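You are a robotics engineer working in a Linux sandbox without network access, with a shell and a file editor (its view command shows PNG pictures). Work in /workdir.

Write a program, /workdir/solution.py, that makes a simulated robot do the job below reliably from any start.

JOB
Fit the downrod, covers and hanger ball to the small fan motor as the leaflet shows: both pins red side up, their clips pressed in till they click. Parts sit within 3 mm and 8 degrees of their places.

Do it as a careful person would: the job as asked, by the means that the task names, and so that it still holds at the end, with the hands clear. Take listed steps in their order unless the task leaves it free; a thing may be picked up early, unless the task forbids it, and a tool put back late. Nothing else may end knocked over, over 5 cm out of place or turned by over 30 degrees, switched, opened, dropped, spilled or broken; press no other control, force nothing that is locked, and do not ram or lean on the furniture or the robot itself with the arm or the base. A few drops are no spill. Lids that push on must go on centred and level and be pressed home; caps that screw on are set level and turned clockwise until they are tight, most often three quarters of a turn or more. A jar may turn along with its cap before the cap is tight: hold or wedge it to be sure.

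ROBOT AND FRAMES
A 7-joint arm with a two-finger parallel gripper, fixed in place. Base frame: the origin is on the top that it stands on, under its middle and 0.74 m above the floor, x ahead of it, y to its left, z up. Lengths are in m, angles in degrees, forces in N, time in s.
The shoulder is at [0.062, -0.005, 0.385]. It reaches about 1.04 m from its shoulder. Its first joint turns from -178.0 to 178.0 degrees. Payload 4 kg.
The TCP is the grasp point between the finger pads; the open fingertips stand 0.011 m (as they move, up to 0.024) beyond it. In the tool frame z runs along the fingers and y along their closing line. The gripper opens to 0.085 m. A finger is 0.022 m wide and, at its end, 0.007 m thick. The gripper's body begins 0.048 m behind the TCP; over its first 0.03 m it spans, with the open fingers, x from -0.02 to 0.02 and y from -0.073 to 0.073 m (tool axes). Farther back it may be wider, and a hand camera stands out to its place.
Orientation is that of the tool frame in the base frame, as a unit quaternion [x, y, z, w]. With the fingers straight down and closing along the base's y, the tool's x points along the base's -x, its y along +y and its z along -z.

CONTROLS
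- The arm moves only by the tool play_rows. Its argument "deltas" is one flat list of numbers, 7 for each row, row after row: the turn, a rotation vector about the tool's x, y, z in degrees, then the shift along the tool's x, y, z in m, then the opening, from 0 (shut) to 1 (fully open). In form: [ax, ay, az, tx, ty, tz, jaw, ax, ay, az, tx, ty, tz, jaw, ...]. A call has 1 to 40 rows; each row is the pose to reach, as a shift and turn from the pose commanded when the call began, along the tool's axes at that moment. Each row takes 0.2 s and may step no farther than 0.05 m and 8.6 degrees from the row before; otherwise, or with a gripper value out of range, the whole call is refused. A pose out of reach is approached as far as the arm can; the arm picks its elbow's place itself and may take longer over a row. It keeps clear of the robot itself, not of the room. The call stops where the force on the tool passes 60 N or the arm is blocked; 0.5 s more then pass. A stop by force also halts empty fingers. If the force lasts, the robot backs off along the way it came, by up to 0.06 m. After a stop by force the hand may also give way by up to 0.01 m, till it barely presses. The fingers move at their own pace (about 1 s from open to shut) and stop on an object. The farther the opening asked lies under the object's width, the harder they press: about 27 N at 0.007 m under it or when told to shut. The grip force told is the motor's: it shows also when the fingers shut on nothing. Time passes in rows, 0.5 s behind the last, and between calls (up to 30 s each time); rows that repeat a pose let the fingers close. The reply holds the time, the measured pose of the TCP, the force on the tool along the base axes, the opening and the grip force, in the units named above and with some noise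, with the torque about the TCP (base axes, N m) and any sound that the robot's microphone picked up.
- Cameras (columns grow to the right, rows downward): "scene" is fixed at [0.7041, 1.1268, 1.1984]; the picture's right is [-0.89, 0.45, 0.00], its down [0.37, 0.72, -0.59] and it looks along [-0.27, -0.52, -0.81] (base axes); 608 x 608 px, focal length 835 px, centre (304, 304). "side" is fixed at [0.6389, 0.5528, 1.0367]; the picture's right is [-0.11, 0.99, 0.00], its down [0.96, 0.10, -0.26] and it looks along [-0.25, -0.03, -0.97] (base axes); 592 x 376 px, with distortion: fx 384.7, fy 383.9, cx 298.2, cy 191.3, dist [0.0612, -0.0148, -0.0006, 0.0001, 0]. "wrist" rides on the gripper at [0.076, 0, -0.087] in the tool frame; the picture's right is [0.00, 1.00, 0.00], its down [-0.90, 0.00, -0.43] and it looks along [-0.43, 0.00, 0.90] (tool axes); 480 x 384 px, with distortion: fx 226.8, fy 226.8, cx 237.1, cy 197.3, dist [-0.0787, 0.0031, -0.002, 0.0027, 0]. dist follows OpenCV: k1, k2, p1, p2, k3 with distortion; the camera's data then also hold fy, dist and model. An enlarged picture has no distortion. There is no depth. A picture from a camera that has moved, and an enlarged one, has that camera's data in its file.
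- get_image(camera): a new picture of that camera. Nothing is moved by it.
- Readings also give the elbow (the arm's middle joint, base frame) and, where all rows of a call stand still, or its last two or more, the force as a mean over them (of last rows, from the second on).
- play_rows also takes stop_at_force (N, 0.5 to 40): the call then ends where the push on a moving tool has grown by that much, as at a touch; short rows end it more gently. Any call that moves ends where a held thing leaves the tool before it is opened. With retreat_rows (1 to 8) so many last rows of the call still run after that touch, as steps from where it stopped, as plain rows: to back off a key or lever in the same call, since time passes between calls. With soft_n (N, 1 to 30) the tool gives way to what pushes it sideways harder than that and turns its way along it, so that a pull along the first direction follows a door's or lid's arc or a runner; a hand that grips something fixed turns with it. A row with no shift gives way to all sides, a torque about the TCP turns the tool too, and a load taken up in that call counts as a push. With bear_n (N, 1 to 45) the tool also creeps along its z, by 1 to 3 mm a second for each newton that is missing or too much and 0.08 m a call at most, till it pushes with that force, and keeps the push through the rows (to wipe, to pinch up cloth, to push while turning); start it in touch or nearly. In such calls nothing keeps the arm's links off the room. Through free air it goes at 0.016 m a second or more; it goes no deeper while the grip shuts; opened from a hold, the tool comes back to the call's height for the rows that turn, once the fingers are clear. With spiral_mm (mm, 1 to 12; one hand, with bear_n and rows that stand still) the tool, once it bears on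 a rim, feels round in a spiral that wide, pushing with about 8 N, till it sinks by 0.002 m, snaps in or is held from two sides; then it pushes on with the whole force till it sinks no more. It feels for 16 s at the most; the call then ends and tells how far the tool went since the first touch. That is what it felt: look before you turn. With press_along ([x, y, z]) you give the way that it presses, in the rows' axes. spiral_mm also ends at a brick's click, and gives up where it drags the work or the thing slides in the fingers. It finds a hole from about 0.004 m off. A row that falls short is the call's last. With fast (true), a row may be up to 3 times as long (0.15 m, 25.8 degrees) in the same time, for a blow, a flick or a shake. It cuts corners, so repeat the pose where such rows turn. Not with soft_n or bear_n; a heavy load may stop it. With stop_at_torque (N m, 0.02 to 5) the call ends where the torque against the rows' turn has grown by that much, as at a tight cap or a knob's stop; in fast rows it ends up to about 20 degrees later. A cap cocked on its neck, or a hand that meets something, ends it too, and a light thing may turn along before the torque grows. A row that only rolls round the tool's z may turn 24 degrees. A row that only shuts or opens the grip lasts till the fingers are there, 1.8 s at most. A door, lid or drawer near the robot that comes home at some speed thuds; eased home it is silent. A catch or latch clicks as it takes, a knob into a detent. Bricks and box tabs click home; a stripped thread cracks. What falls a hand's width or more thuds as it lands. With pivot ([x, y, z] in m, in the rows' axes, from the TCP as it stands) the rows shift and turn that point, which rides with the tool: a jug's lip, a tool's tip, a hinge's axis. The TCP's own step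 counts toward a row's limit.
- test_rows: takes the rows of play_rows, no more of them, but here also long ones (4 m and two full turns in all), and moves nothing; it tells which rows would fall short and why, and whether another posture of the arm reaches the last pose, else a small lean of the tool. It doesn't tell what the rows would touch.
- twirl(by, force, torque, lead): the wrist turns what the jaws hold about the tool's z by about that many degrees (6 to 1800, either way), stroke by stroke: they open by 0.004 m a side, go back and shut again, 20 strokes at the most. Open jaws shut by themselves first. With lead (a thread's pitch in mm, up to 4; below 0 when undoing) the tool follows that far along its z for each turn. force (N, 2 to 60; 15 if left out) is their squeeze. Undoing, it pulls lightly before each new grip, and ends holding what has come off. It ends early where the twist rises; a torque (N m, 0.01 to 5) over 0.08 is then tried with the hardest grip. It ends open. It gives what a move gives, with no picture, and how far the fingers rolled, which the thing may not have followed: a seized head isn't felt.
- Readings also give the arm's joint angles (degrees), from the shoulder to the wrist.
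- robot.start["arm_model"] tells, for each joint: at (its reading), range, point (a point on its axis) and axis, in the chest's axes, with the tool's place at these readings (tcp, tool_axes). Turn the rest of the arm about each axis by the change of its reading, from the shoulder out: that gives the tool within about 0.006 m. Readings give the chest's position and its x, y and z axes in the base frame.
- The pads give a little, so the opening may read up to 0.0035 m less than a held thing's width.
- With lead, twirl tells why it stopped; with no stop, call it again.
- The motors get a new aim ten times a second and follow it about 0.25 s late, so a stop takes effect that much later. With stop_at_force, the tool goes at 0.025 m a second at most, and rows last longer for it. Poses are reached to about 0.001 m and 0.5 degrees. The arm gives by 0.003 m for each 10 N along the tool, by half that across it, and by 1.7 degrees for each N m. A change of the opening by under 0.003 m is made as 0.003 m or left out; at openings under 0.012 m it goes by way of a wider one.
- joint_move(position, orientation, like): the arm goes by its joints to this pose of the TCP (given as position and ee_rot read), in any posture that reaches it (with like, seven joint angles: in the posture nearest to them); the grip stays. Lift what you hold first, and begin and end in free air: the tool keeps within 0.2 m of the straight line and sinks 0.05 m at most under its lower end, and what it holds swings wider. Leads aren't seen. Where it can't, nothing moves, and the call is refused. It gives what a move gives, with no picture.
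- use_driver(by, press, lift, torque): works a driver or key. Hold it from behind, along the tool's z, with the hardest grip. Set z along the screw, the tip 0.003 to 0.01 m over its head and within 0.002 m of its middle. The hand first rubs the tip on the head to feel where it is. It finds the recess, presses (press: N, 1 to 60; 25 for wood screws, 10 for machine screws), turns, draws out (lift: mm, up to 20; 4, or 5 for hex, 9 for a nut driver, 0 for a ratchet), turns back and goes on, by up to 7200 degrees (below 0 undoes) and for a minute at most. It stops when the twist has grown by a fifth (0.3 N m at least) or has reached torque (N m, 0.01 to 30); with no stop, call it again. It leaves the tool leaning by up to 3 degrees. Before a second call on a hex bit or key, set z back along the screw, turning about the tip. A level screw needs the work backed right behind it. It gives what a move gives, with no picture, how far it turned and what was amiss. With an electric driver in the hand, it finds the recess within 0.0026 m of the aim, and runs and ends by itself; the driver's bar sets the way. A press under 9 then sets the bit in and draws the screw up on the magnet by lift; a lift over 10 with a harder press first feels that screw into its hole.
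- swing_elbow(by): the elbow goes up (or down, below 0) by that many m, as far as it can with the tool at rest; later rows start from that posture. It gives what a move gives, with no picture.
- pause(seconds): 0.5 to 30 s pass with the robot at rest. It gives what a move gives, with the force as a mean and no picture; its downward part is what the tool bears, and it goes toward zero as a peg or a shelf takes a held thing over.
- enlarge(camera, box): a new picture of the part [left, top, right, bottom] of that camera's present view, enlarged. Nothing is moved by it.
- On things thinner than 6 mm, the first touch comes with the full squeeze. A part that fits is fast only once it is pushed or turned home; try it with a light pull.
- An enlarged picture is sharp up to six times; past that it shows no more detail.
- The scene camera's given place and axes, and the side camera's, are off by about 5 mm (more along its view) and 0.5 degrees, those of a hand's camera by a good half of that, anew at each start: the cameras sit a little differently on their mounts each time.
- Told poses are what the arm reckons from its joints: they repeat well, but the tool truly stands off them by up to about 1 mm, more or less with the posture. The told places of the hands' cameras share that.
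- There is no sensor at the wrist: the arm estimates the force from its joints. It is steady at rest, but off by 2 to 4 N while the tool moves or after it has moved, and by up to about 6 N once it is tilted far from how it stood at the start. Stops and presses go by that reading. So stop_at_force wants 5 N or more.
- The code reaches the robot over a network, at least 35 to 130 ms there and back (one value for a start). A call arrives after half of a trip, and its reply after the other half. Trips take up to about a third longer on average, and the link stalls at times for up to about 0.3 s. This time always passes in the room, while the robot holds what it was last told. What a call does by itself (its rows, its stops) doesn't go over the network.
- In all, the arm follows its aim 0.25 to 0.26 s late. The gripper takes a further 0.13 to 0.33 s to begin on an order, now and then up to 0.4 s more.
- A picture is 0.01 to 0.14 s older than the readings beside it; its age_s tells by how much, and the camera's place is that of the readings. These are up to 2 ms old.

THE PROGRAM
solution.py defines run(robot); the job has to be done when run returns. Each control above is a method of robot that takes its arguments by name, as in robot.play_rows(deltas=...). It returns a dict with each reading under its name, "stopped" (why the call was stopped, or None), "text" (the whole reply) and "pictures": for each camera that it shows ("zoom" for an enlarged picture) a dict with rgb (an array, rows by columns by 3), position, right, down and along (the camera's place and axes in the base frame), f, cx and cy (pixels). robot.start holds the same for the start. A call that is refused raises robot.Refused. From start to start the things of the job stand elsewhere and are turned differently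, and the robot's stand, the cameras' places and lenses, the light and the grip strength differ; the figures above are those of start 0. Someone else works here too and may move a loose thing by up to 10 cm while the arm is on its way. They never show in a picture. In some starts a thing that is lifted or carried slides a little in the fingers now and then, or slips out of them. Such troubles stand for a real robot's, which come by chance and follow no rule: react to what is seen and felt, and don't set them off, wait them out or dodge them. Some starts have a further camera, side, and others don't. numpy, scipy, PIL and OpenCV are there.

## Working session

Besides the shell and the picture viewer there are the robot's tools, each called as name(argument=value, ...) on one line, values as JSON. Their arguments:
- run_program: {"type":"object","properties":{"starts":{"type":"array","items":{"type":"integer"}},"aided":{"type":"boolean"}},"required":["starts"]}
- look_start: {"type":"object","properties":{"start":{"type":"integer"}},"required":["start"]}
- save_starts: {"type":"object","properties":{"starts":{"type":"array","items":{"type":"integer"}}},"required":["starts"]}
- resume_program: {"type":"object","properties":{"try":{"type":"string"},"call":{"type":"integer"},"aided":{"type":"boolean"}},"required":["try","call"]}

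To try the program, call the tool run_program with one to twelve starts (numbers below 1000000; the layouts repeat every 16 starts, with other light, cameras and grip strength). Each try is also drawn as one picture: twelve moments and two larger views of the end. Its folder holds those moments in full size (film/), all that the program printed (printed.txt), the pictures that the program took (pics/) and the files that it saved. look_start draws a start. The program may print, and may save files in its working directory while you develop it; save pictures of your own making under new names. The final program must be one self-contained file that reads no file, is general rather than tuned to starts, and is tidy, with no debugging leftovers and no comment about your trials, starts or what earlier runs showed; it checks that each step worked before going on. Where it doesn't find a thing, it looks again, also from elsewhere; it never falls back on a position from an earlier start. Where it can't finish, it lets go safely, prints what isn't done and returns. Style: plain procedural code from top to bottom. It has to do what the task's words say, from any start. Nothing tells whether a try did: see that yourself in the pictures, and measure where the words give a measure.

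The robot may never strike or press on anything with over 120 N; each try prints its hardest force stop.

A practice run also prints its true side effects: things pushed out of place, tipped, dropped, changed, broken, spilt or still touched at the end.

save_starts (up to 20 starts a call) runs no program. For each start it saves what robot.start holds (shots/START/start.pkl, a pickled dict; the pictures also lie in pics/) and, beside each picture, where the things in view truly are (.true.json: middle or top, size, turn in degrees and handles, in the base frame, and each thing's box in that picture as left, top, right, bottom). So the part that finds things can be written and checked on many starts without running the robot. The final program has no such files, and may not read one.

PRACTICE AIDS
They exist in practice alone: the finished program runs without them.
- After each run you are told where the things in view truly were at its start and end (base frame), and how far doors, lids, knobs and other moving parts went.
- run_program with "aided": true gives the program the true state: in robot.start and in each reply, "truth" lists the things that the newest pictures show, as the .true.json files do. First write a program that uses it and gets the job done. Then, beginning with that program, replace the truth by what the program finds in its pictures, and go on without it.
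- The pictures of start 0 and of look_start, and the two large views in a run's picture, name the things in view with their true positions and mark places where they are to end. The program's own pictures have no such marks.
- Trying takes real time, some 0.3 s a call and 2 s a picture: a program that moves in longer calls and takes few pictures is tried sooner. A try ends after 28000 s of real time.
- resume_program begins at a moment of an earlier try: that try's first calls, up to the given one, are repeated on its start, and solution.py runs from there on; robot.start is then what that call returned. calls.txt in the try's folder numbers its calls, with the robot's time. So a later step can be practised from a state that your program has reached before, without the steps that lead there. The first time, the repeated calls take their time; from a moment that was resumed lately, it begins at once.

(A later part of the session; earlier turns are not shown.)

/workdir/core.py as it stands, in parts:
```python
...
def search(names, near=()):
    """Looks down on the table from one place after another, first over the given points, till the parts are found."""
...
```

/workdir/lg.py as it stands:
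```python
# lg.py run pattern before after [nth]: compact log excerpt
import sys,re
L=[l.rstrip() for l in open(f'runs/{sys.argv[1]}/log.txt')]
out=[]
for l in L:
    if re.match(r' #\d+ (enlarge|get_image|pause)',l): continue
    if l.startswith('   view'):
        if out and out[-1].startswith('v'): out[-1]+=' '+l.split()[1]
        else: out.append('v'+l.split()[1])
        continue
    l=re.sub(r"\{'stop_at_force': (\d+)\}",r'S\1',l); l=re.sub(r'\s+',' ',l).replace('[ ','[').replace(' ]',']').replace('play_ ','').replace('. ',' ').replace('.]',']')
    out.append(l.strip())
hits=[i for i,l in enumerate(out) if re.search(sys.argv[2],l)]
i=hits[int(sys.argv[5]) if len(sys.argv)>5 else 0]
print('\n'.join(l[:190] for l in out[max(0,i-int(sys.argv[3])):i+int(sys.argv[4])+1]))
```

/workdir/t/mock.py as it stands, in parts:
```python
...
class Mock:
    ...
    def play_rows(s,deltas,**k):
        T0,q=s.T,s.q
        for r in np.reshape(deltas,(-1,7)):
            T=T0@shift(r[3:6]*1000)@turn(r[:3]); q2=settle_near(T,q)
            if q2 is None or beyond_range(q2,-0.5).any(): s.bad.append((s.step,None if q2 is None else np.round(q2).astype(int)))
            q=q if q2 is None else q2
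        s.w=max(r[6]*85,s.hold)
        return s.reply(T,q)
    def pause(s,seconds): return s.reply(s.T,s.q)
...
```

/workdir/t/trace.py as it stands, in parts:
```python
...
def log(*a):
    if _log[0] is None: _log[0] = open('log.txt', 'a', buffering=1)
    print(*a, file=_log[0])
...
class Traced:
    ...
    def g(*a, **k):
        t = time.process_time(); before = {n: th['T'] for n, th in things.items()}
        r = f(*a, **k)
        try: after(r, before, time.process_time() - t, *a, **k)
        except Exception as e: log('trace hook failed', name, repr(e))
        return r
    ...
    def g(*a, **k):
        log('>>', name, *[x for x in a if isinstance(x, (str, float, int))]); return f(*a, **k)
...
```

```bash
cd /workdir; python3 lg.py 019_start175 ">> bring_in lower clip" 0 75
```

```text
>> bring_in lower clip
v103
shows [-30 0 44] True
STATIONS lower clip [[-30.0, 0.0, 44.0], [0.0, 0.0, 24.0]]
#224 t 308.1 [-144 -87.5 190] [89.8 32.9 179.9] F [-0.2 2.3 0.2] w 1.2
#225 joint t 311.6 [-48.8 27.6 189.4] [89.9 32.9 -179.9] F [-0.5 0.8 0.5] w 1.2 [87 36 1 116 -124 -40 -134]
#226 t 312.6 [-48.7 27.5 189.7] [89.8 32.9 179.9] F [-0.6 0.7 0.5] w 1.2
v104 105
OBSERVE ok ['motor'] [] 0.84 [[0.8, 0.85], [0.87, 0.77]] drift [-0.6 -0.2 -0.1] [-0 0.1 0]
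motor change [-0.1 0.7 -0] [0.6 -0 0] now [0.3 0.8 -0] [0.2 0 0]
v106 107
OBSERVE ok ['lower clip', 'lower pin', 'rod'] ['motor'] 0.97 [[0.97, 0.29], [0.97, 0.89]] drift [-0.5 -0.4 -0.5] [-0 0.1 0]
lower clip change [0.1 0.5 -0.8] [0.1 0.1 -0.2] now [-49.5 0.7 141.4] [-0 0.1 -0.3] misfit [44.8 29.7 0.3]
lower pin change [-0.5 0.2 -0.6] [-0.8 -0.2 -0.4] now [16.8 1 106.3] [0.3 0.1 0.8] misfit [0.5 0.7 0.8]
rod change [0 -0 0.1] [-0.5 -0 0.1] now [0.1 0.8 91] [0.4 0 0.1] misfit [-0 0.2 0.2]
#232 S8 t 317.8 [-19.4 27.2 168.6] [89.7 32.6 179.7] F [-0.8 1.8 0.7] w 1.2
v108 109
OBSERVE ok ['lower clip', 'lower pin', 'rod'] ['motor'] 0.92 [[0.83, 0.27], [0.99, 0.77]] drift [-0.6 0.1 -0] [-0.1 0.1 0]
lower clip change [-0.2 0.5 0.8] [-0.2 -0 -0.1] now [-19.9 0.5 120.6] [-0.3 -0.1 -0] misfit [23.9 0.3 0.4]
lower pin change [0.1 -0.2 -0] [-0.1 0.1 -1.4] now [16.9 0.8 106.3] [0.2 0.2 -0.6] misfit [0.6 0.7 0.6]
rod change [-0.1 0 -0] [-0.2 0 -0] now [-0 0.9 90.9] [0.2 0 0.1] misfit [-0.1 0.3 0.1]
#236 S8 t 320.3 [-19.1 26.4 165.8] [90.2 32.3 -180] F [-0.8 1.2 0.8] w 1.2
v110 111
OBSERVE ok ['lower clip', 'lower pin', 'rod'] ['motor'] 0.94 [[0.89, 0.27], [0.99, 0.77]] drift [-0.7 0.1 0.4] [-0.1 0.1 0.1]
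lower clip change [0.1 0.1 0] [0 -0.2 -0.1] now [-19.3 0 117.5] [0.2 0 0] misfit [20.8 0.7 0]
lower pin change [0 -0.1 -0] [-0 0.1 -0.3] now [16.9 0.7 106.3] [0.1 0.3 -0.8] misfit [0.6 0.7 0.9]
rod change [-0 0 0] [-0.1 0 0] now [-0 0.9 90.9] [0.1 0.1 0.1] misfit [-0.1 0.3 0.1]
#240 S8 t 322.8 [-19.3 28 162.5] [90.3 32.4 -179.9] F [-0.7 1 0.7] w 1.2
v112 113
OBSERVE ok ['lower clip', 'lower pin', 'rod'] ['motor'] 0.97 [[0.97, 0.27], [0.98, 0.68]] drift [-0.7 0.2 0.5] [-0.1 0 0.1]
lower clip change [0 0 0.1] [-0.1 -0 -0] now [-19.3 1.4 114.6] [0.1 0 -0] misfit [17.9 0.8 0.1]
lower pin change [0 0.1 0] [0.1 0 0.3] now [16.9 0.8 106.3] [0.2 0.3 -0.6] misfit [0.7 0.7 0.7]
rod change [-0 0 0] [-0.1 0 -0] now [-0 0.9 91] [0 0.1 0.1] misfit [-0 0.3 0.2]
#244 S8 t 325.2 [-19.8 27.1 160.4] [90.3 32.4 -179.9] F [-0.7 0.7 0.7] w 1.2
>> click_home lower clip
>> find_hole lower clip
#245 S6 t 328.5 [-19.8 26.7 149.9] [90.3 32.4 -179.9] F [-0.2 0.7 0.9] w 1.2
v114 115
OBSERVE ok ['lower clip', 'lower pin', 'rod'] ['motor'] 0.96 [[0.96, 0.21], [0.97, 0.56]] drift [-0.5 -0.1 0.2] [-0.1 0 0.1]
lower clip change [0.1 -0.5 -0] [0.5 -0 -0.7] now [-19.8 -0.3 101.9] [0.6 -0 -0.7] misfit [5.3 0.9 0.8]
lower pin change [-0.1 -0 -0.1] [0.1 0 -0.6] now [16.8 0.8 106.2] [0.3 0.4 -1.2] misfit [0.6 0.8 1.2]
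rod change [-0 0 0] [0.1 0 0] now [-0.1 0.9 91] [0.1 0.1 0.1] misfit [-0 0.4 0.2]
>> press_down lower clip
#249 t 331.6 [-19.8 28.2 148.9] [90.3 32.4 -179.9] F [-0.9 0.5 1.6] w 1.2
#250 t 332.7 [-19.6 26.6 147.2] [90.2 32.3 -180] F [-1 0.7 1.4] w 1.2
#251 t 333.9 [-19.7 28 146.3] [90.2 32.4 -180] F [-1.1 0.5 1.4] w 1.2
#252 t 334.8 [-19.6 28.1 146] [90.2 32.5 -180] F [-1.4 0.4 3] w 1.2
#253 t 335.8 [-19.9 27.8 145.9] [90.3 32.5 180] F [-1.3 0.6 4.3] w 1.2
#254 t 336.7 [-18.7 27.1 145.3] [90.3 32.5 180] F [-1.1 1.9 7.8] w 1.2
#255 t 337.9 [-19.3 28 144.7] [90.3 32.5 180] F [-0.8 2.4 7.9] w 1.2
#256 t 338.8 [-19.1 28.3 144.1] [90.3 32.5 180] F [-0.8 2.4 8.5] w 1.2
#257 t 340.0 [-19.6 27.9 142.9] [90.3 32.5 179.8] F [-0.8 3.1 9.1] w 1.2
#258 t 340.9 [-20.1 27.7 141.7] [90.3 32.6 179.8] F [-0.6 3.7 9.5] w 1.2
#259 t 341.9 [-19.2 27.6 141.4] [90.3 32.6 179.8] F [-1 4.8 10.7] w 1.2
#260 t 342.8 [-19.5 27.4 141.2] [90.2 32.6 179.7] F [-0.4 5.2 11.1] w 1.2
#261 t 343.8 [-19.3 27.8 140.6] [90.2 32.6 179.7] F [-0.6 5.4 13] w 1.2
#262 t 344.7 [-20.8 28 137.6] [90.4 32.6 179.9] F [-1.3 5.9 9] w 1.2
#263 t 346.1 [-20.5 28.1 137.6] [90.2 32.4 -180] F [-0.5 1.4 1.7] w 1.2
#264 t 347.1 [-20.3 27.9 137.7] [90.1 32.4 -179.9] F [-3.5 1.6 2] w 1.2
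TROUBLE the lower clip did not click
>> recover lower clip
#265 S15 t 351.8 [-19.2 27.5 168.6] [90.2 32.4 -180] F [-0.1 1.5 0.8] w 1.2
>> inspect_pin lower pin
#266 t 355.1 [-19.5 27.6 310] [90.2 32.3 -180] F [-0.1 1.1 -0.5] w 1.2
REFUSED joint_move it found no way there; nothing moved [75 35 -3 81 -67 14 -45]
#267 test_rows every row is in reach
#268 t 361.3 [335.4 120.5 439] [-103.5 27 -124.1] F [0.9 1.8 0.1] w 1.2
REFUSED joint_move it found no way there; nothing moved [68 44 0 58 3 86 21]
#269 test_rows every row is in reach
#270 t 367.3 [66.1 0.3 310.1] [-0 9.7 180] F [-1.1 0.9 -0.7] w 1.2
#271 t 368.9 [65.6 0.2 221.7] [-0 9.7 180] F [-1.1 -0.1 0.2] w 1.2
v116 117
OBSERVE ok ['motor'] [] 0.88 [[0.85, 0.7], [0.9, 0.78]] drift [-0.4 -0.1 -0] [-0 -0 -0]
motor change [0.4 -1 0] [0.1 0 0] now [0.7 -0.2 -0] [0.3 0 0]
v118 119
LIKELIEST lower pin of 48 q 0.92 colour 0.80 [17.8 -0.3 107] [0.6 0.7 -3.4] cpu 4
```

```bash
cd /workdir && python3 lg.py 019_start175 "LIKELIEST lower pin of 48" 0 200 0 | grep -v -E "^(rod|lower pin) change|^v[0-9]" | cut -c1-150 | head -130
```

```text
LIKELIEST lower pin of 48 q 0.92 colour 0.80 [17.8 -0.3 107] [0.6 0.7 -3.4] cpu 4
PLAN lower clip cpu 0 ('[0.3 25.8 48.6] [89.8 31.7 -179.7]', 'w 1 cost 26', 'direct short 0 roll 0')
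>> bring_in lower clip
shows [-30 0 44] True
STATIONS lower clip [[-30.0, 0.0, 44.0], [0.0, 0.0, 24.0]]
#277 t 376.9 [65.2 0.7 340.6] [-0 9.7 180] F [-2 0.7 0.1] w 1.2
#278 joint t 380.5 [-48.6 25 339.8] [90.1 31.6 -179.7] F [-0.3 2.5 1.1] w 1.2 [79 19 -8 106 40 60 72]
#279 t 382.5 [-48.9 25.8 190.1] [90.1 31.7 -179.9] F [-0 0.2 -0.4] w 1.2
OBSERVE ok ['motor'] [] 0.82 [[0.8, 0.84], [0.84, 0.8]] drift [-0.6 -0 -0.2] [-0 0.1 0]
motor change [-0.6 0.6 -0] [0.3 -0 -0] now [0.1 0.4 -0] [0.6 0 0]
OBSERVE ok ['lower clip', 'lower pin', 'rod'] ['motor'] 0.93 [[0.81, 0.1], [0.97, 0.82]] drift [-0.3 -0.4 -1.4] [-0.1 0.1 0]
lower clip change [0.1 -1.1 7.8] [0.3 -0.1 -7] now [-49.6 -1 150.2] [0.6 -0.1 -6.8] misfit [53.2 30.4 6.8]
PLAN lower clip cpu 0 None
PLAN lower clip cpu 2 ('[0.4 21.7 43.8] [89.6 24.7 -179.5]', 'w 1 cost 26', 'place [-145 -109.6 13.7] [180 -0 0]')
>> lay_down lower clip
#285 t 388.3 [-48.8 25.5 250.2] [90 31.5 -179.8] F [-0.4 1.8 1.3] w 1.2
#286 joint t 393.6 [-145.2 -131.7 249.9] [-90.5 24.6 -179.4] F [-1.1 -0 -0.3] w 1.2 [30 44 -1 76 -13 81 -28]
#287 t 395.5 [-145.5 -131.3 102.6] [-90.5 24.7 -179.4] F [-1.2 -0.1 -0.8] w 1.2
OBSERVE ok ['lower clip'] [] 0.74 [[0.82, 0.08], [0.71, 0.58]] drift [-0.2 0.2 -0.1] [0 -0 -0]
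lower clip change [-0.2 -0.7 0.9] [-0.5 -0 -0.1] now [-145.6 -108.8 59.8] [179.3 0.1 -0.2]
LIKELIEST lower clip of 36 q 0.71 colour 1.00 [-0.1 -0.6 -1.1] [-1.4 -1.7 -1.1] cpu 2
SLID? lower clip False
#293 S6 t 400.8 [-144.2 -132.5 84.4] [-90.1 24.7 -179.6] F [-1.1 0.5 -0.8] w 1.2
OBSERVE ok ['lower clip'] [] 0.71 [[0.85, 0.08], [0.66, 0.6]] drift [-0.3 0.2 -0.1] [0 -0 -0]
lower clip change [0 -0.3 0.1] [-0 0.2 -0] now [-144.8 -109.7 42.1] [179.9 0.3 -0.2]
#297 S6 t 403.9 [-144.3 -131.8 70] [-89.7 24.4 -180] F [-0.5 -0.9 -0.9] w 1.2
#298 S6 t 406.1 [-144 -132 65.7] [-89.9 24.6 -179.9] F [-0.4 -0.9 0] w 1.2 STOP row 8: the force on the tool changed by
#299 t 407.0 [-145.4 -132.3 69.7] [-89.9 24.5 -179.9] F [-0.1 -1.1 -1.1] w 1.2
#300 S6 t 409.0 [-145.4 -132.3 65.3] [-89.9 24.6 -179.9] F [0.1 -1.1 -0.7] w 1.2 STOP row 7: the force on the tool changed by
#301 t 410.1 [-145.6 -132.2 69.5] [-90.5 24.6 -179.9] F [0.1 -1.9 -1.2] w 1.2
#302 S6 t 412.1 [-145.7 -132.1 65.5] [-90.2 24.5 -179.6] F [0.5 -1.1 -0.3] w 1.2 STOP row 7: the force on the tool changed by
#303 t 413.2 [-144.5 -132.8 69.4] [-89.7 24.5 -179.6] F [0.5 -1.1 -0.3] w 1.2
#304 S6 t 415.3 [-144.5 -132.9 65.4] [-89.7 24.5 -179.6] F [-0.1 -0.9 0.2] w 1.2 STOP row 8: the force on the tool changed by
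#305 t 416.5 [-145.2 -133.2 69.7] [-90.3 25 -180] F [-0.8 -1.3 -0.1] w 1.2
#306 S6 t 418.4 [-145.4 -133.4 65.2] [-90.3 25 -180] F [-1.2 -0.7 1.9] w 1.2 STOP row 7: the force on the tool changed by
#307 t 419.6 [-145.2 -131 69.8] [-89.8 24.1 -179.9] F [-1.2 -1 -0.1] w 1.2
#308 S6 t 421.6 [-145.5 -132 65.1] [-89.7 24.5 -179.6] F [-1.9 -0.4 0.2] w 1.2 STOP row 8: the force on the tool changed by
#309 t 422.8 [-145.8 -132 69] [-90.2 24.5 -179.6] F [-1.7 -0.1 0.9] w 1.2
#310 S6 t 424.8 [-145.5 -132.3 65.1] [-90.2 24.8 -179.7] F [-1.8 -0.4 1.5] w 1.2 STOP row 7: the force on the tool changed by
#311 t 426.0 [-143.9 -132 69.3] [-89.8 24.4 -180] F [-1.4 -0.5 -0.2] w 1.2
#312 S6 t 428.2 [-144.6 -133.2 65.2] [-89.8 24.4 179.9] F [-1.7 -0.6 0.6] w 1.2 STOP row 8: the force on the tool changed by
#313 t 429.3 [-144.7 -133.2 69.1] [-90.1 24.7 -179.7] F [-1.7 -0.5 -0.1] w 1.2
#314 S6 t 431.5 [-144.9 -133 65.2] [-90.1 24.8 -179.7] F [-1 -0.2 0.8] w 1.2 STOP row 8: the force on the tool changed by
#315 t 432.6 [-144.9 -131.3 69.8] [-89.9 24.5 -179.3] F [-1.2 -0.3 0.4] w 1.2
#316 S6 t 434.8 [-145.7 -131.6 65.3] [-90.1 24.2 -179.7] F [-0.9 -0.3 1.4] w 1.2 STOP row 8: the force on the tool changed by
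#317 t 436.0 [-147 -132 68.8] [-89.8 24.6 179.9] F [-0.3 -0.1 1] w 1.2
#318 S6 t 438.1 [-144.9 -132.6 64.9] [-89.9 25 -179.8] F [-1.3 -0 0.5] w 1.2 STOP row 8: the force on the tool changed by
#319 t 439.3 [-143.8 -133.2 70] [-89.8 24.2 -179.7] F [-1.2 -0.7 -0.6] w 1.2
#320 S6 t 441.2 [-144.5 -132.7 65] [-90.3 24.4 -179.7] F [-1.8 -0.3 0.5] w 1.2 STOP row 7: the force on the tool changed by
#321 t 442.4 [-145.1 -134.9 70] [-89.9 25 -179.8] F [-1.1 0.4 0] w 1.2
#322 S6 t 444.6 [-145.3 -132.9 64.9] [-89.9 24.6 -179.6] F [-0.9 0.1 0.9] w 1.2 STOP row 8: the force on the tool changed by
#323 t 445.7 [-144.8 -131.5 69.5] [-89.8 24.5 -179.5] F [-0.9 -0.3 -0.3] w 1.2
>> let_go lower clip
#324 t 447.0 [-144.9 -131.6 69.5] [-89.8 24.5 -179.5] F [-0.9 -0.3 -0.3] w 5.6
#325 t 449.5 [-145.9 -164.8 106.4] [-89.8 24.5 -179.5] F [0.6 -0.4 0.4] w 5.6
PLAN lower clip cpu 5 ('[-0 24.8 50.1] [90 25 180]', 'w 1 cost 24', 'direct short 0 roll 0')
>> pick lower clip
#326 joint t 458.4 [-104 -112.4 122.5] [0.1 24.9 179.9] F [-1.2 -0.6 0.1] w 5.6 [54 56 0 78 15 67 27]
OBSERVE ok ['lower clip'] [] 0.71 [[0.63, 1.0], [0.77, 0.95]] drift [-3.3 0.9 -1.5] [-0 -0.1 -0]
lower clip change [-4.8 1.4 -3.5] [-1.1 0.3 -0.4] now [-139.7 -110.1 23.3] [179 0.5 -0.3]
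#330 t 461.2 [-104 -112.5 122.5] [-0 24.8 179.9] F [-1.1 -0.5 0.1] w 12.8
#331 joint t 464.7 [-141.7 -135.3 118.3] [-91 25.1 -179.5] F [0.6 0.2 0.8] w 12.8 [30 56 -1 79 -14 67 -24]
OBSERVE ok ['lower clip'] [] 0.72 [[0.64, 0.97], [0.83, 0.97]] drift [-0.2 -2.5 0] [-0 -0 0.1]
lower clip change [2.5 1.5 -1.1] [-0.4 0.7 0.6] now [-142.3 -111.5 22.1] [178.6 1.2 0.3]
#335 S8 t 469.2 [-143.1 -135.3 86.8] [-90 24.8 -179.9] F [-0.6 -0.1 0] w 12.8
OBSERVE ok ['lower clip'] [] 0.68 [[0.53, 0.96], [0.7, 0.38]] drift [-0.2 -3.1 0] [-0 -0 0.1]
lower clip change [0.1 0.4 -0.7] [1.9 -1.1 0.2] now [-142.3 -111.9 21.5] [-179.6 0 0.6]
#339 S8 t 473.7 [-145.6 -136.4 72] [-90.1 24.4 179.7] F [-0.3 -0.1 0.3] w 12.8
#340 t 474.9 [-145.6 -136.1 72] [-89.9 24.4 179.6] F [-0.6 0.1 0.1] w 0.0
#341 t 476.2 [-145.6 -136.2 72] [-89.9 24.4 179.6] F [-0.7 0.2 0.2] w 12.8
TROUBLE the fingers did not close on the lower clip
>> recover lower clip
#342 t 478.5 [-145.3 -136.1 122] [-89.9 24.4 179.6] F [0 -0.7 -0.2] w 12.8
>> inspect_pin lower pin
#343 t 481.8 [-145.6 -136.4 310.5] [-89.9 24.2 179.6] F [-0.4 -0.5 -0.8] w 12.8
#344 joint t 485.2 [45.7 0.9 310] [0.9 0.2 180] F [-0.6 -0.2 0.6] w 12.8 [63 35 -4 76 2 70 24]
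#345 t 486.6 [45.9 0.8 227.7] [0.7 0.1 -179.9] F [-0.9 0.1 0.6] w 12.8
OBSERVE ok ['motor'] [] 0.88 [[0.89, 0.52], [0.87, 0.78]] drift [-0.4 0 0.1] [-0 -0 0]
motor change [0.6 -0.6 0] [-0.2 -0 0] now [0.7 -0.2 -0] [0.5 0 0]
LIKELIEST lower pin of 48 q 0.82 colour 1.00 [17.9 -0.1 106.9] [0.2 0.1 -0.8] cpu 3
PLAN lower clip cpu 5 ('[-0 25.8 49] [90 32 180]', 'w 1 cost 23', 'direct short 0 roll 0')
>> pick lower clip
#351 t 498.2 [45 0.5 310.6] [0.7 0.2 180] F [-0.9 -0.2 0.5] w 12.8
#352 joint t 500.0 [-102 -115.1 310.1] [0.3 24.7 -180] F [-0.4 0.3 -0.1] w 12.8 [54 42 0 68 14 90 34]
#353 t 502.4 [-101.5 -115 117.5] [0.3 25 -180] F [-1.6 -0.5 0.5] w 12.8
OBSERVE ok ['lower clip'] [] 0.78 [[0.8, 0.92], [0.76, 0.65]] drift [-1.7 1.2 -1.3] [-0 -0 -0]
lower clip change [-1 -1.6 -1.9] [-1.3 -0.9 -1.3] now [-141.3 -110.3 19.6] [179.1 -0.9 -0.7]
#357 joint t 507.6 [-140.3 -136.8 112.8] [-91.3 32.8 179.1] F [-0.9 -0.6 0] w 12.8 [29 62 -2 70 -14 78 -24]
OBSERVE ok ['lower clip'] [] 0.82 [[0.73, 0.91], [0.89, 0.92]] drift [-0 -1.8 0] [-0 -0 0.1]
lower clip change [2.2 0.3 -0.4] [1.5 0.9 -0] now [-143.5 -110.6 19.2] [-179.4 0.1 -0.8]
#361 S8 t 512.1 [-144.6 -136.4 82.7] [-90.6 32.5 179.4] F [-1.8 -0.8 0.5] w 12.8
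OBSERVE ok ['lower clip'] [] 0.75 [[0.68, 0.9], [0.8, 0.49]] drift [-0.1 -2.4 0] [-0 -0 0.1]
lower clip change [-0.5 0.4 -0.5] [-0.6 1.3 1] now [-143 -111 18.7] [179.9 1.4 0.2]
#365 S8 t 516.6 [-144.8 -136.7 67.4] [-89.8 32.2 179.9] F [-1.9 -0.8 0.1] w 12.8
#366 t 517.7 [-144.8 -136.8 67.7] [-89.6 31.8 -179.5] F [-1.4 -1.3 0.3] w 0.0
#367 t 518.9 [-144.8 -136.8 67.6] [-89.6 31.8 -179.5] F [-1.4 -1.1 0.2] w 12.8
TROUBLE the fingers did not close on the lower clip
>> recover lower clip
#368 t 521.2 [-144.6 -136.6 117.9] [-89.6 31.8 -179.5] F [0.3 -1.7 -0.6] w 12.8
>> inspect_pin lower pin
#369 t 524.6 [-144.6 -136.3 310.5] [-89.6 31.7 -179.7] F [-1.4 -1.4 -0.6] w 12.8
#370 joint t 527.9 [46.5 -0.3 309.6] [0.5 0 -179.8] F [0.1 0.5 -0] w 12.8 [64 35 -3 76 2 70 24]
#371 t 529.3 [46.4 -0.2 227.9] [0.5 -0.2 180] F [-1 -0.2 -0.9] w 12.8
OBSERVE ok ['motor'] [] 0.87 [[0.87, 0.52], [0.88, 0.79]] drift [-0.3 0.1 0.2] [-0 -0 0]
motor change [0 -0.1 0] [-0 -0 0] now [0.7 -0.2 0] [0.4 0 0]
LIKELIEST lower pin of 48 q 0.82 colour 1.00 [17.9 -0.1 106.9] [0.2 0.1 -0.4] cpu 3
PLAN lower clip cpu 4 ('[-0 25.8 49] [90 32 180]', 'w 1 cost 23', 'direct short 0 roll 0')
>> pick lower clip
#377 t 540.7 [45.5 -0.4 310.7] [0.4 -0.2 180] F [0.7 0.7 1.1] w 12.8
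#378 joint t 542.6 [-102.8 -114.8 310.2] [-0.3 24.9 -179.8] F [-1 0.8 0] w 12.8 [54 42 0 68 14 91 33]
#379 t 545.0 [-102.7 -114.6 114.8] [-0.2 25 -179.9] F [-1.5 -0.1 1.1] w 12.8
OBSERVE ok ['lower clip'] [] 0.87 [[0.9, 0.86], [0.84, 0.56]] drift [-1.3 0.9 -0.9] [-0 -0 -0]
lower clip change [-0.5 -1.2 -1.4] [1.2 -1.2 -0.8] now [-142.5 -109.8 17.4] [-178.9 0.1 -0.5]
#383 joint t 550.1 [-142.3 -136.2 110.8] [-88.7 32.4 -179.8] F [-0.9 -0.2 0] w 12.8 [29 62 -2 70 -14 77 -22]
OBSERVE ok ['lower clip'] [] 0.86 [[0.8, 0.86], [0.92, 0.86]] drift [-0.2 -1.5 -0.1] [-0 -0 0]
lower clip change [1.5 0.5 -0.5] [0.3 1.8 0.6] now [-144 -110.3 16.9] [-178.6 1.9 0.1]
#387 S8 t 554.7 [-145.1 -136.1 80.7] [-90.3 32 179.9] F [0.1 -0.9 0.6] w 12.8
OBSERVE ok ['lower clip'] [] 0.85 [[0.85, 0.85], [0.85, 0.4]] drift [-0.3 -1.7 -0.1] [-0 -0 0]
lower clip change [-0.2 -0.3 -0.1] [-0.5 -0.1 -0.9] now [-143.9 -110 16.7] [-179.1 1.8 -0.8]
#391 S8 t 558.9 [-144.4 -136.7 64.9] [-90.2 32.7 179.8] F [-1.3 -0.4 -0.8] w 12.8
#392 t 560.3 [-144.4 -137 65.6] [-89.9 32.8 179.8] F [-1.7 -0.7 -0.1] w 0.0
#393 t 561.4 [-144.4 -136.9 65.5] [-89.7 32.8 179.8] F [-1.4 0.1 -0.2] w 12.8
TROUBLE the fingers did not close on the lower clip
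>> recover lower clip
#394 t 563.7 [-161.9 -144.9 111.4] [-89.9 32.6 179.8] F [-1.1 -0.5 -0.3] w 12.8
>> inspect_pin lower pin
#395 t 567.5 [-162.2 -144.8 310.1] [-89.9 32.6 179.8] F [-0.7 -0.6 -0.2] w 12.8
#396 joint t 570.8 [45.9 0.4 309.7] [0.6 -0.2 179.9] F [0.4 0.4 1] w 12.8 [64 35 -3 76 2 69 24]
#397 t 572.1 [46.1 -0.2 227.9] [0.4 0 180] F [-1.6 -0.6 -0.6] w 12.8
OBSERVE ok ['motor'] [] 0.86 [[0.87, 0.52], [0.85, 0.79]] drift [-0.3 0 0.1] [-0 -0 0]
```

```bash
cd /workdir && cat > t/press.py <<'EOF'
# summary of every clip press: depth and force at the snap
import sys,re,glob
import numpy as np
for d in sorted(sum([glob.glob(f'runs/{r}_start*') for r in sys.argv[1:]],[])):
    L=open(d+'/log.txt',errors='ignore').read().split('\n')
    for i,l in enumerate(L):
        if l.startswith('>> press_down'):
            short=[float(re.search(r'misfit \[\s*(-?[\d.]+)',x).group(1)) for x in L[i-6:i] if 'clip change' in x and 'misfit' in x][-1]
            def parse(x):
                m=re.search(r' t [\d.]+ \[(.*?)\] \[(.*?)\] F \[(.*?)\]',x); return [np.array(g.split(),float) for g in m.groups()]
            z0=[parse(x) for x in L[i-14:i] if ' play_' in x][-1]
            rows=[]
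            for x in L[i+1:]:
                if ' play_' not in x: break
                rows.append((*parse(x),'snap' in x))
            s=' '.join('%.1f:%.0f%s'%(z0[0][2]-p[2]-short,f[2]-z0[2][2],'*'*sn) for p,r,f,sn in rows[2:-2])
            print(d[5:8],d[-3:],l[14:19],'lean %.0f'%abs(z0[1][1]),s)
EOF
python3 -m t.press 017 019 | cut -c1-170
```

```text
017 128 lower lean 32 -1.7:2 -1.4:4 -1.4:5 -1.3:8 -1.2:8 0.1:10*
017 129 lower lean 32 -1.9:0 -1.2:0 -0.9:3 -0.6:4 -0.4:6 0.8:10*
017 129 upper lean 0 -1.8:-0 -0.8:2 -0.8:4 -0.4:5 -0.5:7 -0.4:9 0.7:9*
017 130 lower lean 39 -1.9:1 -1.1:0 -0.7:2 -0.4:4 0.2:5 1.1:6*
017 130 upper lean 0 -1.7:0 -1.2:1 -0.7:4 -0.7:6 -0.6:7 -0.3:8 0.3:7*
017 131 lower lean 24 -1.6:0 -1.4:2 -1.2:4 -0.7:5 -0.2:5 -0.0:7 0.7:9 1.9:10*
017 131 upper lean 0 -1.3:1 -0.7:1 -0.1:1 -0.1:3 0.1:5 0.4:9 0.7:10 3.7:7*
017 132 lower lean 32 -1.6:2 -0.4:2 0.0:4 0.3:5 0.8:6 1.2:9 2.0:9 2.5:10 3.7:9 5.2:10*
017 133 lower lean 31 -1.9:0 -0.7:2 -0.5:3 -0.6:5 -0.4:7 0.6:8*
017 134 lower lean 32 -1.6:1 -0.5:3 -0.2:6 -0.3:6 -0.2:8 0.5:10 1.3:10 2.6:10 3.4:12 4.7:10*
017 134 upper lean 0 -1.8:1 -1.1:2 -0.7:4 -0.7:7 -0.6:7 -0.4:10 2.2:8*
017 135 lower lean 40 -2.3:-1 -1.8:0 -1.5:3 -1.2:5 -1.0:5 -0.3:8 0.2:10 1.0:11*
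017 135 upper lean 0 -1.2:-0 -0.7:2 -0.6:4 -0.2:6 -0.3:8 -0.3:10 0.7:10*
017 136 lower lean 33 -1.5:-2 -1.1:0 -0.8:3 -0.6:4 -0.1:6 0.4:8 1.2:8*
017 136 upper lean 1 -2.1:-2 -1.3:-1 -0.8:1 -0.6:3 -0.5:5 -0.5:6 -0.3:7 0.0:9 2.3:8*
017 137 lower lean 32 -1.8:0 -1.2:3 -1.0:6 -0.9:7 -0.8:9 0.5:10*
017 140 lower lean 29 -1.4:-1 -1.2:0 -1.1:2 -0.8:4 -0.7:5 0.4:6*
017 140 upper lean 0 -1.8:-1 -1.4:1 -0.8:3 -0.8:4 -0.7:6 -0.7:8 -0.6:8 -0.3:10 -0.3:12 0.6:12*
017 143 lower lean 32 -1.8:-1 -1.1:2 -0.9:2 -0.7:3 -0.0:6 0.4:8 1.9:10*
017 143 upper lean 0 -1.9:-1 -1.3:1 -1.0:0 -0.9:4 -0.8:5 0.1:6*
019 154 lower lean 24 -1.4:-1 -1.0:1 -0.7:4 -0.4:6 -0.3:8 -0.0:9 -0.0:10 1.3:11*
019 154 upper lean 1 -1.4:-2 -0.8:-1 -0.3:2 -0.1:3 0.0:4 1.1:3*
019 155 lower lean 33 -1.4:0 -1.3:2 -1.0:4 -0.9:6 0.3:6*
019 155 upper lean 1 -1.0:0 0.5:-2 0.9:-0 1.1:1 1.2:2 2.2:4*
019 157 lower lean 31 -2.4:0 -1.5:0 -0.8:2 -0.5:4 0.7:5*
019 157 upper lean 0 -1.3:-1 -0.4:2 -0.0:1 -0.0:5 0.4:7 0.2:9 0.4:10 1.3:11*
019 158 lower lean 31 -1.6:0 -0.8:3 -0.5:4 -0.2:6 0.1:7 0.8:8 2.2:10*
019 158 upper lean 0 -1.5:-1 -1.0:1 -0.6:1 -0.3:4 -0.3:6 -0.2:8 0.0:9 0.9:12*
019 160 lower lean 32 -1.5:-0 -0.7:1 -0.4:4 -0.4:6 0.9:7*
019 160 upper lean 0 -1.0:-2 -0.5:-1 -0.2:1 0.0:3 0.0:5 0.1:8 0.1:9 0.2:11 1.2:11*
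019 162 lower lean 24 -2.4:-1 -1.9:-0 -1.4:1 -1.3:3 -1.1:4 -0.8:6 -0.3:7 0.5:10 0.8:10 1.9:10 2.2:11 2.8:12 3.8:12*
019 162 upper lean 0 -1.7:-2 -1.2:-1 -0.8:2 -0.7:4 -0.4:5 -0.3:6 0.2:6*
019 164 lower lean 32 -2.8:-1 -0.5:0 -0.6:2 0.1:4 0.5:6 0.6:7 1.1:10 1.2:11 1.8:11 2.1:13 2.3:15 4.4:15*
019 164 upper lean 0 -1.0:0 -0.2:2 0.1:4 0.1:6 0.2:8 0.3:10 1.3:10*
019 165 lower lean 32 -1.7:0 -1.3:2 -0.8:5 0.1:6*
019 167 lower lean 40 -1.2:-0 -0.6:1 -0.3:2 -0.1:4 0.0:6 0.7:8 0.8:10 1.4:12*
019 167 upper lean 0 -1.0:-0 -0.5:1 -0.2:3 0.6:4*
019 169 lower lean 32 -1.4:0 -1.0:2 -0.9:5 -0.7:6 0.3:7*
019 169 upper lean 0 -1.6:1 -0.8:3 -0.6:5 -0.5:7 -0.3:8 -0.2:10 -0.2:12 0.7:12*
019 172 lower lean 32 -2.6:-0 -1.6:-1 -1.4:1 -0.8:3 -0.7:5 0.2:5*
019 172 upper lean 0 -2.1:-1 -1.2:-1 -0.4:1 -0.6:3 -0.5:4 -0.3:5 0.5:7*
019 175 lower lean 32 -1.7:0 -1.4:2 -1.3:3 -0.7:7 -0.1:7 0.5:8 1.7:8 2.9:9 3.2:10 3.4:10 4.0:12 7.0:8
019 175 lower lean 29 -1.7:0 -1.4:2 -1.1:4 -0.6:4 -0.2:6 1.0:7 1.3:9 1.8:10 2.1:12 2.5:14 6.0:10 6.0:12 6.1:15 7.1:17
019 175 lower lean 24 -1.5:-0 -1.2:2 -0.9:5 -0.4:6 0.4:7 1.5:7 2.3:8 2.8:10 3.3:10 4.0:12 6.2:10 6.4:14 6.9:15
```

```bash
cd /workdir && grep -n -E "^ *(24[4-9]|250)\b" runs/019_start175/calls.txt | cut -c1-200; cat > solution.py <<'EOF'
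import numpy as np
from scipy.spatial.transform import Rotation
def run(robot):
    s=robot.start
    r=robot.pause(seconds=0.5)
    R=Rotation.from_quat(r['ee_rot']).as_matrix(); down=R.T@[0,0,-1.]; p0=np.array(r['position']); f0=np.array(r['force'])
    def show(tag,r): print(tag,'t',r['t'],np.round((np.array(r['position'])-p0)*1000,1),np.round(np.array(r['force'])-f0,1),r['width'],r['grasp_force'],r.get('heard'))
    def go(*ds): return robot.play_rows(deltas=[float(v) for d in ds for v in (0,0,0,*down*d/1000,0)])
    show('start',r)
    show('down',go(3,4))
    show('down',go(2))
    for k in range(3): show('pause',robot.pause(seconds=2))
    show('down',go(1.2))
    for k in range(3): show('pause',robot.pause(seconds=2))
    show('down',go(1.2))
    for k in range(3): show('pause',robot.pause(seconds=2))
EOF
```

```text
244:244 325.2 s play_rows
245:245 328.5 s play_rows
246:246 329.7 s pause
247:247 329.7 s enlarge
248:248 329.8 s enlarge
249:249 331.6 s play_rows
250:250 332.7 s play_rows
```

resume_program(try="019_start175", call=248)

```text
start 175: the program ran to its end; ended at 357 s after 14 calls; force stops 0; side effects: dr clip is still touched; picture: runs/020_start175/film.png
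truly, at the start (base frame, m): short downrod middle [0.217, 0.615, 0.085], turned 115.0 degrees; cross pin middle [0.479, 0.691, 0.01], turned 155.0 degrees; coupling cover middle [0.455, 0.435, 0.053], turned 102.0 degrees; trim ring middle [0.237, 0.222, 0.014], turned 110.0 degrees; white canopy middle [0.278, 0.088, 0.035], turned 89.0 degrees; hanger ball middle [0.227, 0.715, 0.035], turned 60.0 degrees; cross pin middle [0.39, 0.697, 0.014], turned 2.0 degrees; small fan motor middle [0.282, 0.44, 0.066], turned 90.0 degrees; green kit board middle [0.312, 0.44, 0.017], turned 90.0 degrees; downrod leaflet middle [0.02, 0.475, 0.133], turned 93.0 degrees
truly, at the end (base frame, m): short downrod middle [0.282, 0.439, 0.167], turned 91.0 degrees; cross pin middle [0.479, 0.691, 0.01], turned 155.0 degrees; coupling cover middle [0.455, 0.435, 0.053], turned 102.0 degrees; trim ring middle [0.237, 0.222, 0.014], turned 110.0 degrees; white canopy middle [0.278, 0.088, 0.035], turned 89.0 degrees; hanger ball middle [0.227, 0.715, 0.035], turned 60.0 degrees; cross pin middle [0.282, 0.44, 0.107], turned 91.0 degrees; spring clip middle [0.394, 0.236, 0.034], turned 90.0 degrees; spring clip middle [0.279, 0.42, 0.118], turned 85.0 degrees; small fan motor middle [0.282, 0.44, 0.066], turned 90.0 degrees; green kit board middle [0.312, 0.44, 0.017], turned 90.0 degrees; downrod leaflet middle [0.02, 0.475, 0.133], turned 93.0 degrees
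start t 331.2 [0. 0. 0.] [0. 0. 0.] 0.0012 17.6 None
down t 332.2 [-0.1  0.1 -4.3] [0.3 0.  1.8] 0.0012 18.5 None
down t 332.9 [-0.3  0.4 -4.6] [-0.2 -0.3  4.3] 0.0012 18.6 None
pause t 335.5 [-0.3  0.4 -4.7] [-0.2 -0.4  4.5] 0.0012 17.8 None
pause t 338.0 [-0.4  0.4 -4.7] [ 0.  -0.4  4.4] 0.0012 17.6 None
pause t 340.6 [-0.4  0.3 -4.7] [-0.2 -0.5  4.4] 0.0012 18.5 None
down t 341.3 [-1.   1.  -5.2] [-1.8 -0.8  6.8] 0.0012 18.5 None
pause t 343.9 [-1.   0.9 -5.3] [-1.4 -0.7  6.6] 0.0012 18.3 None
pause t 346.4 [-0.9  0.9 -5.3] [-1.3 -0.8  6.6] 0.0012 18.3 None
pause t 349.0 [-0.9  0.9 -5.3] [-1.4 -0.7  6.6] 0.0012 18.1 None
down t 349.7 [-1.6  1.6 -5.9] [-1.8 -0.8  7.5] 0.0016 18.1 None
pause t 352.2 [-1.6  1.5 -6.2] [-1.8 -0.9  7.5] 0.0016 18.3 None
pause t 354.8 [-1.6  1.5 -6.2] [-1.8 -0.9  7.5] 0.0016 17.9 None
pause t 357.3 [-1.6  1.5 -6.2] [-1.9 -0.9  7.4] 0.0016 18.2 None
```

```bash
cd /workdir; awk '/DONE ball/{f=1} f' runs/019_start165/log.txt | grep -a -E "^(PLAN|>>|TROUBLE|LIKELIEST|RECOG|OBSERVE BAD|SLID)|upper pin change" | sed -e 's/  */ /g' | cut -c1-170 | head -90
```

```text
PLAN upper pin cpu 0 None
PLAN upper pin cpu 15 ('[-26.1 -25. 0. ] [-35. 0. -90.]', 'w 6 cost 58', 'place [ 64.4 -141.5 17.1] [-174.6 10.9 -88.6]')
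>> pick upper pin
 upper pin change [-0.6 0.2 -0.4] [-0.2 -1.2 0.1] now [ 179.5 -203.4 7.9] [-33.4 10.7 -88.3] 
 upper pin change [-0.1 0.2 0. ] [ 0.1 -0. -0.8] now [ 179.4 -203.3 7.7] [-33.4 10.9 -89.1] 
>> lift upper pin
 upper pin change [-0.8 0.5 0.4] [-0.4 -0.9 -0.2] now [ 179.4 -203.5 52.9] [-32.5 10.4 -89.3] 
LIKELIEST upper pin of 36 q 0.78 colour 0.88 [ 0.4 2.3 -0.1] [-6.1 0.3 -2.9] cpu 4
SLID? upper pin False
>> lay_down upper pin
 upper pin change [-0.2 1.8 0.2] [0.7 0.4 1.3] now [ 65.7 -141.5 60.3] [-175. 11.7 -87.2] 
>> let_go upper pin
LIKELIEST upper pin of 16 q 0.88 colour 0.89 [ 70. -142.5 15. ] [-174.8 -4.1 88.8] cpu 2
RECOGNISE upper pin True True [ 65.2 -141.6 17.2] [-174.4 10.9 -88.9] cpu 2
PLAN upper pin cpu 0 None
PLAN upper pin cpu 8 ('[11.5 21.7 -0. ] [180. 0. -90.]', 'w 14 cost -12', 'place [ 84.2 -155.4 15.1] [-74.8 -4.1 88.8]')
>> pick upper pin
 upper pin change [ 0.4 -0.6 0.8] [-0.1 -0.1 0.9] now [ 69.4 -141.7 14.5] [-174.8 -4. 89.7] 
 upper pin change [ 0.2 -0. -0.1] [ 0.1 0. -2.2] now [ 69.2 -141.7 14.5] [-174.8 -4.1 87.5] 
>> lift upper pin
 upper pin change [ 1.7 0.1 -0.2] [ 0.3 0.2 -1.6] now [ 68.2 -141.8 58.4] [-174.4 -4.3 85.9] 
LIKELIEST upper pin of 36 q 0.82 colour 0.96 [ 0.5 -0.9 0.1] [ 0.3 -0.1 -0.6] cpu 2
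SLID? upper pin False
>> lay_down upper pin
 upper pin change [-0. 0. 0.1] [ 0.5 -0.2 -0.6] now [ 84.5 -155. 60. ] [-75. -4.6 88.3] 
>> let_go upper pin
LIKELIEST upper pin of 16 q 0.78 colour 0.88 [ 87. -155.9 15. ] [-74.4 -7.3 90.3] cpu 2
RECOGNISE upper pin True True [ 84.6 -154.9 15.2] [-75. -4. 89.] cpu 2
PLAN upper pin cpu 0 None
PLAN upper pin cpu 3 ('[ 5.5 19.8 21.2] [-90. -45. 180.]', 'w 11 cost 24', 'place [ 91.2 -151.2 16.5] [-45. -6.6 -0. ]')
>> pick upper pin
 upper pin change [-0.9 -0.7 1.3] [-2.9 -0.5 -2.4] now [ 85.5 -155.4 14.2] [-74.9 -4.4 88. ] 
 upper pin change [0. 0.2 0.4] [ 0. -0. -0.2] now [ 85.1 -155.5 14.4] [-74.9 -4.4 87.8] 
>> lift upper pin
 upper pin change [-0.1 0.2 0.2] [-0.8 0.4 0.1] now [ 85.6 -155.4 59.1] [-74.4 -3.3 88. ] 
>> lay_down upper pin
 upper pin change [ 0.1 -0.2 -1.2] [0.3 0.5 0.6] now [ 92.2 -151.6 60.6] [-44.6 -6.1 0.4] 
LIKELIEST upper pin of 72 q 0.83 colour 0.74 [-0. -0.1 -0.6] [0. 0.1 0.4] cpu 4
SLID? upper pin False
>> let_go upper pin
LIKELIEST upper pin of 16 q 0.87 colour 0.96 [ 93.4 -152.4 17. ] [-44.5 -5.4 179.9] cpu 2
RECOGNISE upper pin True True [ 90.7 -151.9 16. ] [-45.1 -6.5 0. ] cpu 2
PLAN upper pin cpu 0 None
PLAN upper pin cpu 41 ('[ 11.5 -0. -21.7] [ 0. 0. -0.]', 'w 12 cost -12', 'place [ 95.3 -135.7 16. ] [ 15.5 -5.4 179.9]')
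>> pick upper pin
 upper pin change [-0.6 0.1 0.7] [-0.1 -0.6 -0.4] now [ 92.9 -152.1 16.2] [-44.4 -4.8 179.4] 
 upper pin change [-0.6 0.1 0.4] [ 0.1 0.1 -0.8] now [ 92.4 -151.8 15.8] [-44.4 -4.9 178.6] 
>> lift upper pin
 upper pin change [-1. -0.3 -1.1] [-0.4 0.6 -2. ] now [ 92.7 -151.9 61.5] [-44. -5.5 176.2] 
>> lay_down upper pin
 upper pin change [-0.2 0.2 0.3] [ 0.2 -0.3 1. ] now [ 96.1 -135.7 60.5] [ 15. -5.2 -179. ] 
>> let_go upper pin
LIKELIEST upper pin of 16 q 0.90 colour 0.90 [ 97.6 -136.1 15.4] [ 15.3 -5.4 179.7] cpu 1
RECOGNISE upper pin True True [ 95.6 -135.7 15.6] [ 15.6 -5.4 179.9] cpu 2
PLAN upper pin cpu 0 None
PLAN upper pin cpu 24 ('[-26.1 -0. -24. ] [180. -35. 0.]', 'w 6 cost 58', 'place [ 80. -140. 20.] [-165.6 90. 159.4]')
>> pick upper pin
 upper pin change [-0.7 -0.5 0.2] [0.1 0. 0.6] now [ 96.7 -135.8 15.2] [ 15.2 -5.5 -179.6] 
 upper pin change [-0.2 0.1 -0. ] [0.1 0.6 0.2] now [ 96.5 -135.9 15.1] [ 15.1 -6.1 -179.4] 
>> lift upper pin
 upper pin change [ 0.5 0.1 -0.5] [ 0. -0.4 -0.6] now [ 97.3 -135.8 59.9] [ 14.8 -5.8 -179.8] 
LIKELIEST upper pin of 36 q 0.85 colour 0.88 [0.4 0.1 0. ] [ 0.2 0.2 -0.1] cpu 2
SLID? upper pin False
>> lay_down upper pin
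 upper pin change [-0. -0.1 -0.2] [-0.1 0.1 0.4] now [ 81.1 -140.8 65.2] [84. 89.8 49.4] 
>> let_go upper pin
LIKELIEST upper pin of 16 q 0.88 colour 0.80 [ 81.4 -141.8 20. ] [ -1.5 89.3 142.9] cpu 1
RECOGNISE upper pin True True [ 79.7 -140.9 20. ] [ -79.2 89.8 -114.3] cpu 2
PLAN upper pin cpu 0 None
PLAN upper pin cpu 5 ('[-26.1 0. 24. ] [ 0. -35. 180.]', 'w 6 cost 58', 'place [ 95.3 -135.9 16.5] [15. -6.6 0. ]')
>> pick upper pin
 upper pin change [ 0.4 -0.9 1. ] [-0.2 -0. -0.6] now [ 80.1 -141.7 19.6] [ 10.8 89.4 154.5] 
 upper pin change [ 0.1 0.1 -0.4] [ 0. 0.1 -0. ] now [ 80.4 -141.5 19.6] [ 11.8 89.3 155.5] 
>> lift upper pin
 upper pin change [-0.6 0.1 0.3] [-0.3 -0.1 0.4] now [ 80. -140.9 64.2] [ 57.5 89.7 -158.7] 
>> lay_down upper pin
 upper pin change [ 0.2 -0.1 -1. ] [0. 1.5 0.5] now [ 96.9 -135.4 60.7] [15.1 -5.2 0.5] 
>> let_go upper pin
LIKELIEST upper pin of 16 q 0.87 colour 0.90 [ 97. -136.7 15.5] [ 15.5 -5.4 179.8] cpu 1
RECOGNISE upper pin True True [ 95.1 -136.5 16.8] [15.3 -6.2 -0.3] cpu 2
PLAN upper pin cpu 0 None
PLAN upper pin cpu 26 ('[-26.1 -0. -24. ] [180. -35. 0.]', 'w 6 cost 58', 'place [ 80. -140. 20.] [-165.6 90. 159.4]')
>> pick upper pin
 upper pin change [-0.8 -0.6 0.3] [-0.1 -0.2 1.5] now [ 96.1 -136.3 15.1] [ 15.6 -5.2 -178.8] 
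 upper pin change [-0.1 0.1 -0.2] [ 0.3 0.9 -0.9] now [ 96. -136.5 15.2] [ 15.3 -6.1 -179.6] 
>> lift upper pin
 upper pin change [ 0.2 0.4 -0.5] [ 0.8 -0.6 -0.6] now [ 96.5 -136.6 60.4] [ 14.7 -5.9 -179.8] 
LIKELIEST upper pin of 36 q 0.79 colour 0.89 [-0.1 0.1 -0.1] [ 0.1 -0. -0.2] cpu 2
SLID? upper pin False
>> lay_down upper pin
```

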